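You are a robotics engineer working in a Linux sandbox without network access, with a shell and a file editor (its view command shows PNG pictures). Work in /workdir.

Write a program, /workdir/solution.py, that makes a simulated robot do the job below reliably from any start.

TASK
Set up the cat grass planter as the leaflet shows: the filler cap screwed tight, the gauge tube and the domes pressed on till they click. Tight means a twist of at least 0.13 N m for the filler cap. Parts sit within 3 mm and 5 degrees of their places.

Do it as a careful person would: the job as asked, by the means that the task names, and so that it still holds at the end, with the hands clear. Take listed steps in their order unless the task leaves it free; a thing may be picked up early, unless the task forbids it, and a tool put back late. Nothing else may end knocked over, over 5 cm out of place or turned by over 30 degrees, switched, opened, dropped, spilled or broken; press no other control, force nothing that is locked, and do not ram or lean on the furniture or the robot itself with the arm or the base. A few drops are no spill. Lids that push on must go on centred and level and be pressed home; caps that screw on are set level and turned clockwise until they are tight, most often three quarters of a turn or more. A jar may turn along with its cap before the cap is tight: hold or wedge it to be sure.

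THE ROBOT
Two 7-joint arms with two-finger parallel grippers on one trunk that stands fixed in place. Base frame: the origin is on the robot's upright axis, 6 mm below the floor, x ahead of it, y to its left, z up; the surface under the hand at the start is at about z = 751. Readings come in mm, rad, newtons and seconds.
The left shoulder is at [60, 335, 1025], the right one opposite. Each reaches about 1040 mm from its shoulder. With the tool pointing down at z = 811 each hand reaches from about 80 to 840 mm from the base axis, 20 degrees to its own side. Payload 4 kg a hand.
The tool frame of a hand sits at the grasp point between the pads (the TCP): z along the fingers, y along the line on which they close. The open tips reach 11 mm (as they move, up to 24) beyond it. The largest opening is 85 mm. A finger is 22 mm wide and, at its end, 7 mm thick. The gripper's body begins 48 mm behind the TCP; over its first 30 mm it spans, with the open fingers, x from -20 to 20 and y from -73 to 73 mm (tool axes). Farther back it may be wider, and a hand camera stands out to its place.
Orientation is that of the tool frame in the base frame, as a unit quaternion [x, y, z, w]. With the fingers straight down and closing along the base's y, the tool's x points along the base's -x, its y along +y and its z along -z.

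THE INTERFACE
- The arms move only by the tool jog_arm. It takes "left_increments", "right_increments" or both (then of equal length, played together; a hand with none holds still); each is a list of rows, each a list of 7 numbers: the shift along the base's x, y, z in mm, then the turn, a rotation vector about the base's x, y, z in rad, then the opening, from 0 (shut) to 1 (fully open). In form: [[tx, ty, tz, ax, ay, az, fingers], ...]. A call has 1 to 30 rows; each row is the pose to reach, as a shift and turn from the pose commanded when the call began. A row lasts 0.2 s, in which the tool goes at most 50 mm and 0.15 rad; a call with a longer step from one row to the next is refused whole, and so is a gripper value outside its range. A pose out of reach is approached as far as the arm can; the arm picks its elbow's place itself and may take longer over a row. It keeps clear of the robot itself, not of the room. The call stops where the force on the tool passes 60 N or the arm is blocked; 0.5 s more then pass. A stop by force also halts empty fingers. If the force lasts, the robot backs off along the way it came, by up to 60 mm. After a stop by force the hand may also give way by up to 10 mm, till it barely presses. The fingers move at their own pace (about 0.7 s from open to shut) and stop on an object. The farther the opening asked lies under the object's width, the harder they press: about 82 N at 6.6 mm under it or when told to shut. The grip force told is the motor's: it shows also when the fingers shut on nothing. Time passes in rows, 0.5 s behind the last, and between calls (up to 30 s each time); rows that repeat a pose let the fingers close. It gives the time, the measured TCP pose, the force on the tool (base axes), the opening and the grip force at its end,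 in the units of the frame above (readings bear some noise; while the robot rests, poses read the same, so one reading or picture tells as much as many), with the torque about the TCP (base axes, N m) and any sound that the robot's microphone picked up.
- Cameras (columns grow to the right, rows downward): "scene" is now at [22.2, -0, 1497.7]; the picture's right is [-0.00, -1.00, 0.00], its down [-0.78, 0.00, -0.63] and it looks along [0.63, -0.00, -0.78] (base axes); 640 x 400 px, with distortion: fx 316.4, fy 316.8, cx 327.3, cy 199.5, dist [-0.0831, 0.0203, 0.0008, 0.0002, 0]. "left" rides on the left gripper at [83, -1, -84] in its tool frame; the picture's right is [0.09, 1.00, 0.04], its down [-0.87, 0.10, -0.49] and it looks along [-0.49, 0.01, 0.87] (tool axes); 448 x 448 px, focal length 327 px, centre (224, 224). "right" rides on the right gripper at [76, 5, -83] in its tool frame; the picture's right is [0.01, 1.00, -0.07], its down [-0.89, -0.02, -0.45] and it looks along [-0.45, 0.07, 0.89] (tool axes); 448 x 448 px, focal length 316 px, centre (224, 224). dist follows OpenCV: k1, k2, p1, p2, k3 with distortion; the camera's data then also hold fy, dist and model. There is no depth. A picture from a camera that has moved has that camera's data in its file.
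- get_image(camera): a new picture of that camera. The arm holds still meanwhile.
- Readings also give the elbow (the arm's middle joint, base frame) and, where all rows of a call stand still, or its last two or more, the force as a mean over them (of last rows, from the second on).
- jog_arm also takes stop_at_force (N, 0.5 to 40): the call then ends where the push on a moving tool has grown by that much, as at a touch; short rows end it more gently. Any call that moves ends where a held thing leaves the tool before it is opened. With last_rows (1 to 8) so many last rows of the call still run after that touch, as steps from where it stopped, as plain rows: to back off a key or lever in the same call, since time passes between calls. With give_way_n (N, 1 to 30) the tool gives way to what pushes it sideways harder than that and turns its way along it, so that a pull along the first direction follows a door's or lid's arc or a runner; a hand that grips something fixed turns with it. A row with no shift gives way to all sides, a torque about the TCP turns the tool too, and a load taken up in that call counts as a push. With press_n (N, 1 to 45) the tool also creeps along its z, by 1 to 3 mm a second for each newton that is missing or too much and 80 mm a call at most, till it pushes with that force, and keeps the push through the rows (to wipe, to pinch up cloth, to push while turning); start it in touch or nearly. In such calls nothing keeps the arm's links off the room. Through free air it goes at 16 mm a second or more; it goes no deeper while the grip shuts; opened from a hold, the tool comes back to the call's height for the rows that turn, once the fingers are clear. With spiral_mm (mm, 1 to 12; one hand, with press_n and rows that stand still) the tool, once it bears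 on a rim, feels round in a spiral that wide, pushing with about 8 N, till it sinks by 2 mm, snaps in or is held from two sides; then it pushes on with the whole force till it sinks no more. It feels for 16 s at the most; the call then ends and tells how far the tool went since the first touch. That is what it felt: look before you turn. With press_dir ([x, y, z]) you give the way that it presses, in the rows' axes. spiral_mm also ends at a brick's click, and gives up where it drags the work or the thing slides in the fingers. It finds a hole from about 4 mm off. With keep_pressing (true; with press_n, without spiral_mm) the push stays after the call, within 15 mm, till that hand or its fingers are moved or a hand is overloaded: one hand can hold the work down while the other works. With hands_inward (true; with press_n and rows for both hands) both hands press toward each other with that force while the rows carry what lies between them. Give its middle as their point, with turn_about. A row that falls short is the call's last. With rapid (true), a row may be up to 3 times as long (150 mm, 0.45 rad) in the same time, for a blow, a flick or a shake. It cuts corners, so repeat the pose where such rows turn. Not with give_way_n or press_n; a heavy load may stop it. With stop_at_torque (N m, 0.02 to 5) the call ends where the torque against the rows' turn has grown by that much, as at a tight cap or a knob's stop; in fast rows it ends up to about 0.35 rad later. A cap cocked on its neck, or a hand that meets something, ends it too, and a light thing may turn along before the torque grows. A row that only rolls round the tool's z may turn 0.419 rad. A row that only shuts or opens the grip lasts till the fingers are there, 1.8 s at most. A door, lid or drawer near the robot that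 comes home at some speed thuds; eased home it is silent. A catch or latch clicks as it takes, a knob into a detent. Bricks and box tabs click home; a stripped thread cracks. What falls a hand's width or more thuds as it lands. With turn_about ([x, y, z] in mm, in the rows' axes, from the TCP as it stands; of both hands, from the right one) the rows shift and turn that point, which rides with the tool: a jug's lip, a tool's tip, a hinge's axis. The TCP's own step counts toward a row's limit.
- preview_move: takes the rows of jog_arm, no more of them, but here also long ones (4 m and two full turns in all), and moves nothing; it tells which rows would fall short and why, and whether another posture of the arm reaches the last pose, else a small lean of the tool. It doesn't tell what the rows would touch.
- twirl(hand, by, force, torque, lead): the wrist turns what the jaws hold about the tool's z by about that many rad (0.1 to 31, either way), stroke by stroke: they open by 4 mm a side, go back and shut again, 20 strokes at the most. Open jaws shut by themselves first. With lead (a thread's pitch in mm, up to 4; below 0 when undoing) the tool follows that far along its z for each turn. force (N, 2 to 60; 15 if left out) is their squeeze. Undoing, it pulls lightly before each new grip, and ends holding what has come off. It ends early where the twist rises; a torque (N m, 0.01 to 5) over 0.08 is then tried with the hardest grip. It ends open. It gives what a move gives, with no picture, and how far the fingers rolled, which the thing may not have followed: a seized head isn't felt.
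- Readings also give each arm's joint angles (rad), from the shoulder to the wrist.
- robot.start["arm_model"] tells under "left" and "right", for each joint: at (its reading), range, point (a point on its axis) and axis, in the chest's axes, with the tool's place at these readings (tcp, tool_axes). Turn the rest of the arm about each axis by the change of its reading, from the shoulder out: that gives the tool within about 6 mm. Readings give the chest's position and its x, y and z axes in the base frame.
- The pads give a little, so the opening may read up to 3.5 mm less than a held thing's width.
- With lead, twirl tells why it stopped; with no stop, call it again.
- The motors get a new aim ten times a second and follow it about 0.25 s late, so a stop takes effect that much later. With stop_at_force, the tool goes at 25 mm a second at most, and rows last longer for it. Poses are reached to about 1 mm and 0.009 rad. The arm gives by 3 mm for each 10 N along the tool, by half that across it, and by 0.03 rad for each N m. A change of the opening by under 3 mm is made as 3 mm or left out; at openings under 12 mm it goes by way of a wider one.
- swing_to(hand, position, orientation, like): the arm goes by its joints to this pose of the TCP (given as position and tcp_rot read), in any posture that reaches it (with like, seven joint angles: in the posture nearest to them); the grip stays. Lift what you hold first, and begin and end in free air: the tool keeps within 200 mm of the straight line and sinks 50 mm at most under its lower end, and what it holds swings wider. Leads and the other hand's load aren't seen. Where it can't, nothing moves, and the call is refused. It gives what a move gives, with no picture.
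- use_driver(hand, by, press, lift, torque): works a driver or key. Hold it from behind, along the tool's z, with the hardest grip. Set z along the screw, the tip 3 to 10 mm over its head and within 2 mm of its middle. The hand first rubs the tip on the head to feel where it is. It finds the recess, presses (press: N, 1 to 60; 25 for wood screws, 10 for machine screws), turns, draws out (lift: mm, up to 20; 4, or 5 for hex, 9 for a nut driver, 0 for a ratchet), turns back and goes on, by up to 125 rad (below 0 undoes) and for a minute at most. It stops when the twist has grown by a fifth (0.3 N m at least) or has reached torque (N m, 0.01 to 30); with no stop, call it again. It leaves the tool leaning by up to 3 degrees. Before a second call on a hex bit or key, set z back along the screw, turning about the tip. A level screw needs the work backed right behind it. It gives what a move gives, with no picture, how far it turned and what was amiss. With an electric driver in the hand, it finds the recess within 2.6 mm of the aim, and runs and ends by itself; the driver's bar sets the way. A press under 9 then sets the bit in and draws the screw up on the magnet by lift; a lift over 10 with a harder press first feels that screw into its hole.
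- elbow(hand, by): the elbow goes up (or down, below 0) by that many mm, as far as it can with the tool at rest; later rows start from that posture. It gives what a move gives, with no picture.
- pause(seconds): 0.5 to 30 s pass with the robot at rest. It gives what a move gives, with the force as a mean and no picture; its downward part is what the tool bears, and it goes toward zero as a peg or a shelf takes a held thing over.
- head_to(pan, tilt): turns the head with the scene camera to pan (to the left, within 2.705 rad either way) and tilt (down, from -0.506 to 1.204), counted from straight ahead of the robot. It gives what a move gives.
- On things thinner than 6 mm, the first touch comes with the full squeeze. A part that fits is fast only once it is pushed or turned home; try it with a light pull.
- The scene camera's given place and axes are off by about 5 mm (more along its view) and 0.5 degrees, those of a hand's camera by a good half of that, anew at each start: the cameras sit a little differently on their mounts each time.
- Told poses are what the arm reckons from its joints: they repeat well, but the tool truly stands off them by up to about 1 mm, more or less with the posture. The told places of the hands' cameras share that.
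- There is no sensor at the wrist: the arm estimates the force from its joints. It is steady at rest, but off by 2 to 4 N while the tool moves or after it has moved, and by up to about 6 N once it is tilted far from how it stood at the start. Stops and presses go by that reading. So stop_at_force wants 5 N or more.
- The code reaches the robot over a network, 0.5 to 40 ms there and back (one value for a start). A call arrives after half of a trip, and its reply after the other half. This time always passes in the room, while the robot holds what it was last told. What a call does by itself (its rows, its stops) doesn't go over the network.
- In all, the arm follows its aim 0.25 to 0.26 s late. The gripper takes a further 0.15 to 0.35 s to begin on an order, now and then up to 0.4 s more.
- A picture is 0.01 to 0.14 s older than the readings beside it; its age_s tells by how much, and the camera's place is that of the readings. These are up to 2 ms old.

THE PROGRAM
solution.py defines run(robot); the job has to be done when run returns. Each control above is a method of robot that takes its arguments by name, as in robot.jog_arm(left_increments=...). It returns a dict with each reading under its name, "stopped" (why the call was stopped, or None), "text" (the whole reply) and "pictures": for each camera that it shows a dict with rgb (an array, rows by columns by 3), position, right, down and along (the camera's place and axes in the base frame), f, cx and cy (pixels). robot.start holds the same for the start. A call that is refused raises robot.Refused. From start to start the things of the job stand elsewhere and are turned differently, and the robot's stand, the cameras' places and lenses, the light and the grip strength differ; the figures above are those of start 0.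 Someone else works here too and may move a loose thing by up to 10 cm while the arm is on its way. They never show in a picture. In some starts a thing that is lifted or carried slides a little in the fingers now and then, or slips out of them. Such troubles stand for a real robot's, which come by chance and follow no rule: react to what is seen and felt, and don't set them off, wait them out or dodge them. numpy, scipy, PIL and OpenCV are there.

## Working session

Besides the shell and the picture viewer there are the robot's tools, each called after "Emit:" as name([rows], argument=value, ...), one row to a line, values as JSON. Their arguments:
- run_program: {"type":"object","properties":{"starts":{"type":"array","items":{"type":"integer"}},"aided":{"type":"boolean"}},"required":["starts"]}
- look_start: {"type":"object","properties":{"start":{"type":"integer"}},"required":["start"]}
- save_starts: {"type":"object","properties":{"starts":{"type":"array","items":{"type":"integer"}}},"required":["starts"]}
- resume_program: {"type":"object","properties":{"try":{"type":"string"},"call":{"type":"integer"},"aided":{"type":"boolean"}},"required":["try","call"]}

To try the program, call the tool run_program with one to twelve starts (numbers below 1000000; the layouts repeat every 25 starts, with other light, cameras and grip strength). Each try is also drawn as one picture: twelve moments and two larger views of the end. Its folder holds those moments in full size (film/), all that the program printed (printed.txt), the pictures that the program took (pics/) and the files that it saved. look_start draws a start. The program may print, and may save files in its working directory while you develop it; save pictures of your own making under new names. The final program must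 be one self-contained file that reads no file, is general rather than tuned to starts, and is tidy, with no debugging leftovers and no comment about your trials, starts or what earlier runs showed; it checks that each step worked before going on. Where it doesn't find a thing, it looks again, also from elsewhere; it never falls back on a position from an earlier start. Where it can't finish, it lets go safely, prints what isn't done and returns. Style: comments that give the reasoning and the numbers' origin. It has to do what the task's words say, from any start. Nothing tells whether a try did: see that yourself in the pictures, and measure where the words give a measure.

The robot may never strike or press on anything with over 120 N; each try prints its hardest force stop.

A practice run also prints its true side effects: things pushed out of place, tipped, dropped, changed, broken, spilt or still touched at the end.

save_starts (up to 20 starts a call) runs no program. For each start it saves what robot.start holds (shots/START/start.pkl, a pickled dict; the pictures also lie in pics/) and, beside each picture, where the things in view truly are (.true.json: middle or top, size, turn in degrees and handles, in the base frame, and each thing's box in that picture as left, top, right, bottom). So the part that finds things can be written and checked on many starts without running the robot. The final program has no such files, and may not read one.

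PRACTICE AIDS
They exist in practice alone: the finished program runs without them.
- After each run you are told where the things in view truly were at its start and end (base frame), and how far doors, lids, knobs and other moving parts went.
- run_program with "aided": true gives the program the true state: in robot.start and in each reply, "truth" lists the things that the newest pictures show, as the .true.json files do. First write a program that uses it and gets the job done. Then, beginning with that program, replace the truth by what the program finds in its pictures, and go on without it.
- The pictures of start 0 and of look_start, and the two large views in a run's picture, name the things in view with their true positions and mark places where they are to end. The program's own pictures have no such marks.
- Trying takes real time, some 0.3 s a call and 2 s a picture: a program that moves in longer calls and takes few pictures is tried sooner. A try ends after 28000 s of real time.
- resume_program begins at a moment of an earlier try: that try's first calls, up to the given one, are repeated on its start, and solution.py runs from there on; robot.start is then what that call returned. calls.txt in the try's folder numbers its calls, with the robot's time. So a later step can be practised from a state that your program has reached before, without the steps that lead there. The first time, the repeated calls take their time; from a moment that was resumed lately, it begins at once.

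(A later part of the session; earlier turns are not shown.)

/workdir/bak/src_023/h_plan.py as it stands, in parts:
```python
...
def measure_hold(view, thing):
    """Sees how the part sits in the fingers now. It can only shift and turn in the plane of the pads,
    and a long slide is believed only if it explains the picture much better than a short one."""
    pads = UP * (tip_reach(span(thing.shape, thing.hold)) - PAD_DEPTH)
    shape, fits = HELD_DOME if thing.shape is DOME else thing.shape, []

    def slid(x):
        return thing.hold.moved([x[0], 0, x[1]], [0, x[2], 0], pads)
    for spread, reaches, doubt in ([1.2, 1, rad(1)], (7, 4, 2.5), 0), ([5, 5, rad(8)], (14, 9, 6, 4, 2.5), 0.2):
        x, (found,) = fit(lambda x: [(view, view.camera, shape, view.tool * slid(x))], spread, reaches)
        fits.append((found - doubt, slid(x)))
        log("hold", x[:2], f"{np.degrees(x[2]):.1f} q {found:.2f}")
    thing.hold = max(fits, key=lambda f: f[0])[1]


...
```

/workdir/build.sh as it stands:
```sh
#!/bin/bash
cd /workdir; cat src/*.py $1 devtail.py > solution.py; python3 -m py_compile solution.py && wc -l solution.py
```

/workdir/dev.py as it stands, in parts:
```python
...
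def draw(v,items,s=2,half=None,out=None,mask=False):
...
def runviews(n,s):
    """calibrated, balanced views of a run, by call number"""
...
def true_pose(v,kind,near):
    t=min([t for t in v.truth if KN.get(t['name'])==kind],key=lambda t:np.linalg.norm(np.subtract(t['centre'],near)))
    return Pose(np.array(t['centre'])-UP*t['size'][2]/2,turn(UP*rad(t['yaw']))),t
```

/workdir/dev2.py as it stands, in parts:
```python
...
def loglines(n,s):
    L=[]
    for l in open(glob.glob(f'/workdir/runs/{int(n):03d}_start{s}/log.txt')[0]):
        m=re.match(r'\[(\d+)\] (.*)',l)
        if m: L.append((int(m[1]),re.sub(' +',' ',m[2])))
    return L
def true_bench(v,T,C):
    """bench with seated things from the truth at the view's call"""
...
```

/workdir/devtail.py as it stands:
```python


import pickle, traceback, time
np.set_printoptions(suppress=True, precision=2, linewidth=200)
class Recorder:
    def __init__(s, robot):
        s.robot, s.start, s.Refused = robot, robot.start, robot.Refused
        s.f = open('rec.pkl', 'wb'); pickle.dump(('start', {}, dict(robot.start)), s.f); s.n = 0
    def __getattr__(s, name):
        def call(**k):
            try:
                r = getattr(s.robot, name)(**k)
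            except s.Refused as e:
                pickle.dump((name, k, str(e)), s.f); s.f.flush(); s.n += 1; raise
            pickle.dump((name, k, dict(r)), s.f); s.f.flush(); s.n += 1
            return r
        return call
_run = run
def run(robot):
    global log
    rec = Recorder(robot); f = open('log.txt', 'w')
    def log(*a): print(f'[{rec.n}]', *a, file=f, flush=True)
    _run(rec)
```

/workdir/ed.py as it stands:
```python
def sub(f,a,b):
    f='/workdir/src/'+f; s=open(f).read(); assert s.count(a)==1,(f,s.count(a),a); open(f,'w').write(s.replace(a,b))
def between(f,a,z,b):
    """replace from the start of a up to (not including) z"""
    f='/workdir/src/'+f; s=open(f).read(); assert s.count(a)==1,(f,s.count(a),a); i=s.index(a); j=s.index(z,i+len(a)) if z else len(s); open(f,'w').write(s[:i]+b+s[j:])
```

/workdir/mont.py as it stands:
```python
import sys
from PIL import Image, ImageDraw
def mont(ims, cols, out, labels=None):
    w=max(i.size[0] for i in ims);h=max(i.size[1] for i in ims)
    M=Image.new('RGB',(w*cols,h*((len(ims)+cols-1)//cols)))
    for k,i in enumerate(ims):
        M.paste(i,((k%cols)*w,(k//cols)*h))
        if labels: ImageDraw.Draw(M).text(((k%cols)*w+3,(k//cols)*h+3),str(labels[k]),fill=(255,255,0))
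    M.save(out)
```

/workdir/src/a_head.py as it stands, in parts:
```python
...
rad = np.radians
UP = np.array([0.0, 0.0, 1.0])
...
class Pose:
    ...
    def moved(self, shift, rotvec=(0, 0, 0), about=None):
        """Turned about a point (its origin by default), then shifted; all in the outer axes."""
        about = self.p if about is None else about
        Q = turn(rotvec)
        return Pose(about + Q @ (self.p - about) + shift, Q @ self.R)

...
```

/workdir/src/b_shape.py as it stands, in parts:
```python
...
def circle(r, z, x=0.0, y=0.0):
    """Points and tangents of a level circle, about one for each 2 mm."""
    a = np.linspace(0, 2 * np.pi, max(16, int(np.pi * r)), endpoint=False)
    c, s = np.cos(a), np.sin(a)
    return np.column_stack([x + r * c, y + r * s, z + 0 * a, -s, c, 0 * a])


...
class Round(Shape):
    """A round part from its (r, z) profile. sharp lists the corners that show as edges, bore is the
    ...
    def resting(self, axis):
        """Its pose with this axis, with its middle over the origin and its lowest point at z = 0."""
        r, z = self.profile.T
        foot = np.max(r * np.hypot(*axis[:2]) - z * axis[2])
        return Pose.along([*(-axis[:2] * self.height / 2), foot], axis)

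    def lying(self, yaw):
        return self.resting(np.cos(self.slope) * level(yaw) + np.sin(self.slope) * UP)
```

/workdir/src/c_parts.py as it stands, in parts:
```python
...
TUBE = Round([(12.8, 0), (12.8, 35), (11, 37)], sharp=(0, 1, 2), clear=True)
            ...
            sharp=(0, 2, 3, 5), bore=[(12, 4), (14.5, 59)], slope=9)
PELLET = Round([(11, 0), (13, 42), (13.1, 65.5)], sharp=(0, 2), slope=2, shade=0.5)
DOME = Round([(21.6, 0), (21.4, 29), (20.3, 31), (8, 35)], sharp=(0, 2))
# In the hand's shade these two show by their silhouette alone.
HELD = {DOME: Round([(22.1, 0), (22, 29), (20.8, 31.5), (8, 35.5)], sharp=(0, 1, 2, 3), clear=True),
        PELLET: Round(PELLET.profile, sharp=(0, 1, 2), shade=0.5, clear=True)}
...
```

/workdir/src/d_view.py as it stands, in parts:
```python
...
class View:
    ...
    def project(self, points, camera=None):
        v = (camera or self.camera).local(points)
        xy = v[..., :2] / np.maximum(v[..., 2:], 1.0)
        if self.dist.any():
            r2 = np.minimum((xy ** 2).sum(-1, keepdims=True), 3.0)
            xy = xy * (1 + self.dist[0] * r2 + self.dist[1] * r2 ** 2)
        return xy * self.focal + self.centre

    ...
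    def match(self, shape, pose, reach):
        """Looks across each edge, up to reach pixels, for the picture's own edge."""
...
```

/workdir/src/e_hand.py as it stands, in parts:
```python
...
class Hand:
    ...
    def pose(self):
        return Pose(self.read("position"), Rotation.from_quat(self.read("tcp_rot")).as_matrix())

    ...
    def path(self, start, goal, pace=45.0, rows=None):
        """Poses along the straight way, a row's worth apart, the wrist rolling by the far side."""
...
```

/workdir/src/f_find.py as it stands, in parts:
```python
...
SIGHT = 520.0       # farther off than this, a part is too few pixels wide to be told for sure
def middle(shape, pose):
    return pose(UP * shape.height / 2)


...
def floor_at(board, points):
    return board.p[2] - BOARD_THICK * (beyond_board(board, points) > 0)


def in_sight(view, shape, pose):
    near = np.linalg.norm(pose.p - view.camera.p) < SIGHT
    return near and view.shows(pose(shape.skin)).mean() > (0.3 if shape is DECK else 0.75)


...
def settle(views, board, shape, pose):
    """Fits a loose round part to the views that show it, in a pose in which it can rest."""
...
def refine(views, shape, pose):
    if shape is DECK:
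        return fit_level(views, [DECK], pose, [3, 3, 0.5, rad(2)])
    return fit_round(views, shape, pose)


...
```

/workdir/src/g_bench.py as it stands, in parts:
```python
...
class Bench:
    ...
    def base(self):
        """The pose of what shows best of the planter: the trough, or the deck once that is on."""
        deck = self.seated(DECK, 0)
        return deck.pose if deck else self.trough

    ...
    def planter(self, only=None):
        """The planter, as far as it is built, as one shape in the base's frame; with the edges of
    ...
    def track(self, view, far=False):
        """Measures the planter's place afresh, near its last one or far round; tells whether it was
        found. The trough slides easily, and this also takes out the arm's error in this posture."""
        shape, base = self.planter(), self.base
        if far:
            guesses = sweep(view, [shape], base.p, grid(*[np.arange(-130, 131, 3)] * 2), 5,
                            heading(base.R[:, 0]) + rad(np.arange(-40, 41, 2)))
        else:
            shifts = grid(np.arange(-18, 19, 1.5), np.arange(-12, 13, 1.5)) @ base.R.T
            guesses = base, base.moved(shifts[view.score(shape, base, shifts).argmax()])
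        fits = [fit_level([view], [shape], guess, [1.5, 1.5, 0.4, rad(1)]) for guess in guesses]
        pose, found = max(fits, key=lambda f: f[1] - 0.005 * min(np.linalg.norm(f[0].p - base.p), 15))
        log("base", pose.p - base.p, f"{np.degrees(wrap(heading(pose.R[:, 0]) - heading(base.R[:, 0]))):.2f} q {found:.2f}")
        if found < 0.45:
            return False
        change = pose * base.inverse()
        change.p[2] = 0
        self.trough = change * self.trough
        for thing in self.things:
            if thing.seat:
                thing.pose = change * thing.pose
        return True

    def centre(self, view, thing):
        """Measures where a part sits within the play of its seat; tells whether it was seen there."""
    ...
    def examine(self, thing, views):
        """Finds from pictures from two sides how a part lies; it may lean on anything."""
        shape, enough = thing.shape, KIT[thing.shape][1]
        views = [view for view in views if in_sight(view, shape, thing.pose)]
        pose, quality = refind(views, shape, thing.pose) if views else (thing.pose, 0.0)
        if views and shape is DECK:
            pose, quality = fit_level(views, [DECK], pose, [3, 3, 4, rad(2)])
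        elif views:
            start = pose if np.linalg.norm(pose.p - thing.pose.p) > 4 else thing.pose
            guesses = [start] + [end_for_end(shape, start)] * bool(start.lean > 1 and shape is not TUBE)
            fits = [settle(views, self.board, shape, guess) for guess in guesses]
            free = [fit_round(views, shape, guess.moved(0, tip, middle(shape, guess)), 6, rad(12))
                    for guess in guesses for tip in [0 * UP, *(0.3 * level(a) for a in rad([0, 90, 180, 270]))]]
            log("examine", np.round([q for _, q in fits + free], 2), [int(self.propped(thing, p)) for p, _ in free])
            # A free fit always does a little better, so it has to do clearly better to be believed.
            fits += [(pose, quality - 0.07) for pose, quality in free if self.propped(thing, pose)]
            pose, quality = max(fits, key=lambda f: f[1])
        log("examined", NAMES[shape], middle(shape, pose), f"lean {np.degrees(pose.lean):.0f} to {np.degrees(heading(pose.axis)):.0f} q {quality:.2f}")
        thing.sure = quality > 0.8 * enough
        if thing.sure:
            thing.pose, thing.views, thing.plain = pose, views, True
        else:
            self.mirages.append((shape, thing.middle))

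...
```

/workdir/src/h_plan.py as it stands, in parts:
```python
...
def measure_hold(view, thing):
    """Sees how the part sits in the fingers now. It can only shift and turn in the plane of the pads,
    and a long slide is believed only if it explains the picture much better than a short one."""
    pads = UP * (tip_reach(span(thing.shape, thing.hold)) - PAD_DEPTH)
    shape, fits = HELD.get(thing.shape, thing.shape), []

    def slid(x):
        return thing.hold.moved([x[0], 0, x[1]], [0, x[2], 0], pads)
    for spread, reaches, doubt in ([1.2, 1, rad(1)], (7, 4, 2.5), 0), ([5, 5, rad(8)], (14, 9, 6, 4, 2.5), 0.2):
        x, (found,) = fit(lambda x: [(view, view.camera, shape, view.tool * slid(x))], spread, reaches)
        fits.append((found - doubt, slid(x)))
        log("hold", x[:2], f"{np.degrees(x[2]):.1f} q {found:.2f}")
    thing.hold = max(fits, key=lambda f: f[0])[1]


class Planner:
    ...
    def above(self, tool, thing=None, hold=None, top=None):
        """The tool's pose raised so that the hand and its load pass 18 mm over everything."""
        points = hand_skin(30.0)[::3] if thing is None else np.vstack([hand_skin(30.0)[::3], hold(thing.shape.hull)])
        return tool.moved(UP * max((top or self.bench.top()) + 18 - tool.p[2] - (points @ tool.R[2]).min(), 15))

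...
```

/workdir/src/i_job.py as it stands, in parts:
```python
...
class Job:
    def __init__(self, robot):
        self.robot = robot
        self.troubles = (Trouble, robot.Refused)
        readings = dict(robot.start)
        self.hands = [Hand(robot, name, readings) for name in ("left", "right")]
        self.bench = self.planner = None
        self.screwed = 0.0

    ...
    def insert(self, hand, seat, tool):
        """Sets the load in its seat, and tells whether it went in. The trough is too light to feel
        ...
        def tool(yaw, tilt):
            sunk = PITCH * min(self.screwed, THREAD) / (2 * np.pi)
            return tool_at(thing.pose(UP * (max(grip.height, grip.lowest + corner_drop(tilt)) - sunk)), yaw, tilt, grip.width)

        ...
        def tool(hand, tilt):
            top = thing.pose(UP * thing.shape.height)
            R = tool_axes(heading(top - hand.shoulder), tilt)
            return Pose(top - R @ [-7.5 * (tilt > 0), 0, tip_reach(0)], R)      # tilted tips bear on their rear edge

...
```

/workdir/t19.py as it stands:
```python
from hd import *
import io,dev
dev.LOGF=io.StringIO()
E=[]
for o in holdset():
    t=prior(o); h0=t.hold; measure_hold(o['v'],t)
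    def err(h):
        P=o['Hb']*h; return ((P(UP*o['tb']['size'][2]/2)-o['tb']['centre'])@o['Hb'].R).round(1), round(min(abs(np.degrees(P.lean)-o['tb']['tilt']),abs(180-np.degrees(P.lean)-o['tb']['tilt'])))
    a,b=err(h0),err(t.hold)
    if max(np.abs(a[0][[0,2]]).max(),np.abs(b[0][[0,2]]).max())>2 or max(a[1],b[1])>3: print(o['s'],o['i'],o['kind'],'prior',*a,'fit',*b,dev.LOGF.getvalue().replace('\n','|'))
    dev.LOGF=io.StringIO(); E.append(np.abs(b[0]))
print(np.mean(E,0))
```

View /workdir/pics/a.png

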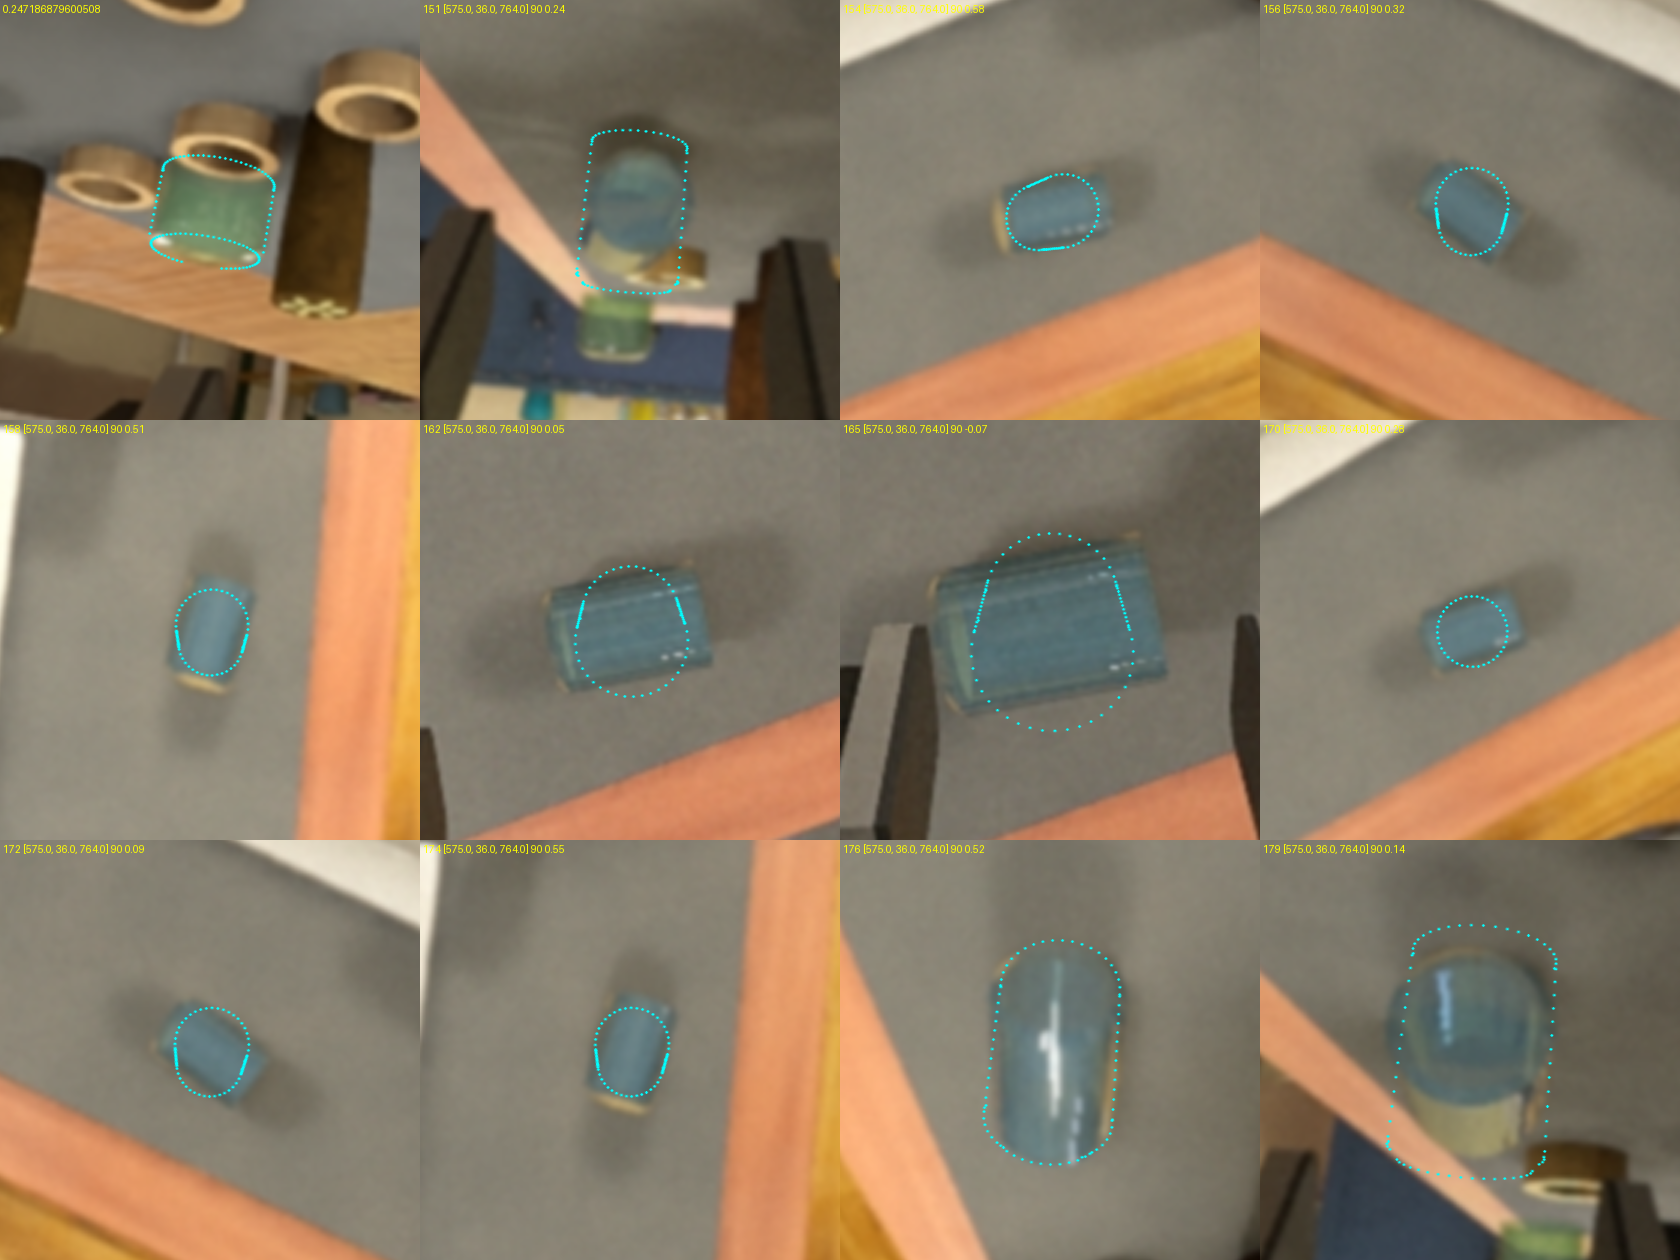

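```bash
cd /workdir && cat > t23.py <<'EOF'
from dev2 import *
import dev,io
dev.LOGF=io.StringIO()
PR=[([(11.2, 0), (13.6, 38), (13.7, 65.5)],(0,2)),([(11,0),(14,63),(12,65)],(0,1)),([(11,0),(14,64),(12,66)],(0,1)),([(11,0),(13.7,64),(12,66)],(0,1)),([(11,0),(13.8,63),(12,66)],(0,1)),([(11,0),(14,62),(12,66)],(0,1)),([(11,0),(14.2,63),(12,66)],(0,1))]
R=[[] for _ in PR]; G=[[] for _ in PR]
for s in (226,227,229,232,235,237):
    V,T,C=runviews(24,s)
    for i,x in loglines(24,s):
        if not x.startswith(('centre pellet','glance pellet')): continue
        v=V[max(k for k in V if k<=i)]
        for k,(pr,sh) in enumerate(PR):
            PELLET.__init__(pr,sharp=sh,slope=2,shade=.5)
            if x.startswith('centre'):
                B=true_bench(v,T,C); B.track(v); q0=float(dev.LOGF.getvalue().split()[-1])
                th=min([t for t in B.things if t.shape is PELLET],key=lambda t:np.linalg.norm(t.middle-v.tool.p)); B.centre(v,th)
                R[k].append((q0,float(dev.LOGF.getvalue().split()[-1])))
            else:
                p,t=true_pose(v,'pellet',v.tool.p); G[k].append(refine([v],PELLET,p)[1])
    del V,C
for k,p in enumerate(PR): print(p,np.mean(R[k],0),np.min(R[k],0),np.mean(G[k]).round(2))
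EOF
python3 t23.py
```

```text
([(11.2, 0), (13.6, 38), (13.7, 65.5)], (0, 2)) [0.58 0.7 ] [0.45 0.23] 0.89
([(11, 0), (14, 63), (12, 65)], (0, 1)) [0.57 0.69] [0.46 0.29] 0.87
([(11, 0), (14, 64), (12, 66)], (0, 1)) [0.57 0.74] [0.48 0.25] 0.88
([(11, 0), (13.7, 64), (12, 66)], (0, 1)) [0.56 0.59] [0.45 0.3 ] 0.85
([(11, 0), (13.8, 63), (12, 66)], (0, 1)) [0.55 0.58] [0.45 0.24] 0.84
([(11, 0), (14, 62), (12, 66)], (0, 1)) [0.56 0.66] [0.45 0.31] 0.84
([(11, 0), (14.2, 63), (12, 66)], (0, 1)) [0.57 0.72] [0.46 0.31] 0.88
```

```bash
cd /workdir && python3 - <<'EOF'
import sys; sys.path.insert(0,'/workdir')
from ed import *
sub('c_parts.py','[(11, 0), (13, 42), (13.1, 65.5)], sharp=(0, 2), slope=2,','[(11, 0), (14, 63.5), (12, 65.5)], sharp=(0, 1), slope=2.7,')
between('c_parts.py','''# In the hand's shade these''','\nNAMES','''# In the hand's shade a dome shows by its silhouette alone.
HELD_DOME = Round([(22.1, 0), (22, 29), (20.8, 31.5), (8, 35.5)], sharp=(0, 1, 2, 3), clear=True)
''')
sub('h_plan.py','shape, fits = HELD.get(thing.shape, thing.shape), []','shape, fits = HELD_DOME if thing.shape is DOME else thing.shape, []')
sub('f_find.py','''    near = np.linalg.norm(pose.p - view.camera.p) < SIGHT
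''','''    """Whether the picture shows the part from near enough, and from at least 30 degrees above."""
    ray = view.camera.p - pose.p
    near = np.linalg.norm(ray) < min(SIGHT, 2 * ray[2])
''')
sub('g_bench.py','''            fits = [settle(views, self.board, shape, guess) for guess in guesses]
''','''            # From one side alone, a standing tube and a lying one look alike.
            rests = [shape.resting(UP)] if start.lean > 1 else [shape.lying(yaw) for yaw in rad(np.arange(0, 180, 20))]
            spot = np.array([*thing.middle[:2], floor_at(self.board, thing.middle)])
            fits = [settle(views, self.board, shape, guess)
                    for guess in guesses + [rest.moved(spot) for rest in rests if shape is TUBE]]
''')
EOF
cat > t24.py <<'EOF'
from dev2 import *
ims=[];lab=[]
for s,ii in (226,[261,313]),(227,[264,284]),(235,[268]),(237,[251]):
    V,T,C=runviews(24,s)
    for i in ii:
        v=V[i]; B=true_bench(v,T,C); B.track(v)
        sh=B.planter(); pts,uv,nrm,w=v.match(sh,B.base,2); miss=((v.project(B.base(pts))-uv)*nrm).sum(1)
        im=np.array(draw(v,[],s=1.4))
        for u,ok in zip(v.project(B.base(pts)),(abs(miss)<1)*w): cv2.circle(im,tuple(np.round(((u+.5)*1.4-.5)*16).astype(int)),14,(0,255,255) if ok>.5 else (255,0,255),-1,cv2.LINE_AA,4)
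        ims.append(Image.fromarray(im)); lab.append(f'{s} {i}')
    del V,C
mont(ims,3,'pics/a.png',lab)
EOF
python3 t24.py; python3 t19.py | grep -v tube
```

```text
  base [0.11 0.51 0.05] 0.02 q 0.50
  base [-0.47  0.3  -0.16] -0.30 q 0.63
  base [0.46 1.07 0.01] 0.20 q 0.47
  base [ 0.79  0.24 -0.07] 0.72 q 0.46
  base [-0.59 -0.32 -0.1 ] -0.48 q 0.46
  base [ 0.17  0.69 -0.39] -0.11 q 0.54
211 266 pellet prior [-0.   0.5 -0.3] 0 fit [0.3 0.5 2.4] 5   hold [0.52 0.01] 0.6 q 0.31|  hold [-2.08  1.42] 4.8 q 0.62|
214 219 pellet prior [ 1.3 -0.3 -2.9] 0 fit [ 1.1 -0.3 -2.3] 0   hold [0.13 0.66] -0.6 q 0.56|  hold [-3.75  4.72] 1.0 q 0.64|
217 223 pot prior [ 3.1 -0.1 -3.6] 2 fit [ 2.9 -0.1 -1.7] 1   hold [0.   2.01] -0.5 q 0.44|  hold [-1.27  3.68] -3.2 q 0.56|
217 297 pellet prior [ 0.5 -0.8 -0.8] 1 fit [ 3.  -0.8  0.3] 1   hold [1.58 0.62] 1.9 q 0.69|  hold [-2.49  1.76] 4.7 q 0.58|
217 311 pellet prior [ 0.8 -0.3 -0.2] 0 fit [ 2.9 -0.3  0.6] 2   hold [0.97 0.21] 2.2 q 0.65|  hold [-3.13  2.25] 4.9 q 0.77|
220 61 deck prior [ 1.9 -0.1 -6. ] 1 fit [ 0.3 -0.1 -0.2] 0   hold [-1.6   5.76] -0.6 q 0.87|  hold [-1.72  6.05] -0.6 q 0.87|
220 420 dome prior [3.5 0.1 2.6] 1 fit [3.7 0.1 2.5] 1   hold [ 0.15 -0.11] 0.0 q 0.23|  hold [-4.33  4.02] -5.8 q 0.42|
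228 55 deck prior [ 1.2 -0.7 -2.6] 0 fit [ 0.1 -0.7 -1.4] 1   hold [-1.06  1.2 ] -0.8 q 0.72|  hold [-1.43  1.87] -0.4 q 0.72|
228 223 pot prior [-1.6 -0.5 -2.6] 1 fit [-0.3 -0.5 -0.4] 0   hold [ 1.37 -0.12] 1.0 q 0.25|  hold [1.48 2.35] -0.5 q 0.52|
228 290 pellet prior [ 0.4  1.  -3.4] 1 fit [ 1.   1.  -3.2] 1   hold [0.61 0.24] 0.1 q 0.79|  hold [ 1.21 -0.25] 0.0 q 0.77|
232 173 pot prior [ 2.3 -0.8 -5.1] 1 fit [-0.1 -0.8  0.9] 0   hold [0.02 1.72] -0.8 q 0.45|  hold [-2.06  6.01] -0.9 q 0.68|
234 247 pellet prior [ 2.2  0.3 -0.8] 0 fit [ 1.1  0.3 -1. ] 1   hold [-0.87 -0.13] -0.4 q 0.78|  hold [-2.22  1.34] 0.0 q 0.80|
234 279 pellet prior [ 1.6 -0.3  1.1] 1 fit [ 3.  -0.3 -2.6] 1   hold [-0.32 -0.36] -0.3 q 0.48|  hold [ 1.73 -3.52] -0.6 q 0.69|
[0.61 0.42 0.74]
```

View /workdir/pics/a.png

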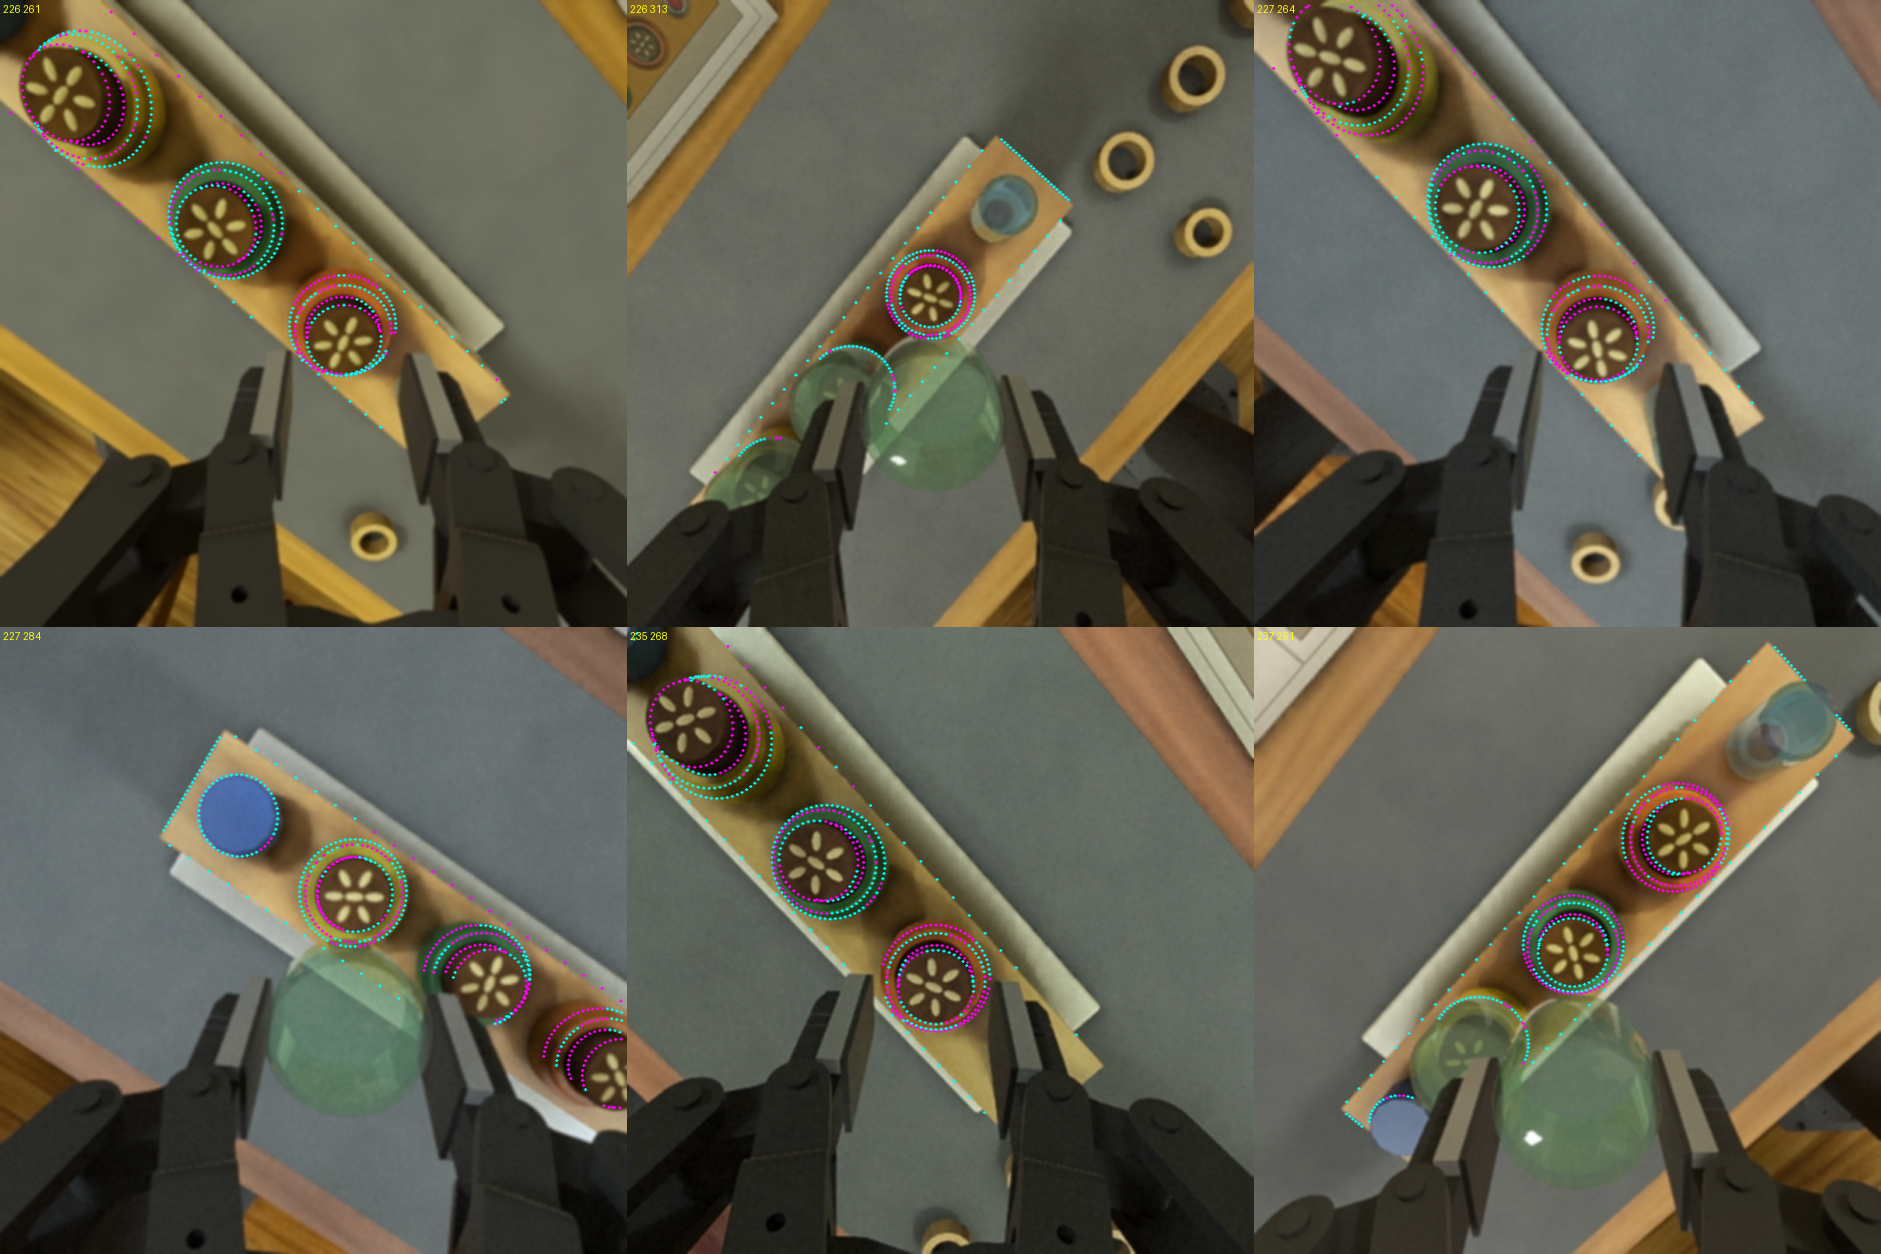

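```bash
cd /workdir && python3 - <<'EOF'
import sys; sys.path.insert(0,'/workdir')
from ed import *
sub('g_bench.py','''        if found < 0.45:
            return False''','''        if found < (0.35 if np.linalg.norm(pose.p - base.p) < 3 else 0.45):
            return False''')
EOF
./build.sh; rm -f runs/01[3-9]_*/rec.pkl runs/02[0-2]_*/rec.pkl; df -h /workdir | tail -1
```

```text
1802 solution.py
/dev/vda        252G  4.2G   78G   6% /
```

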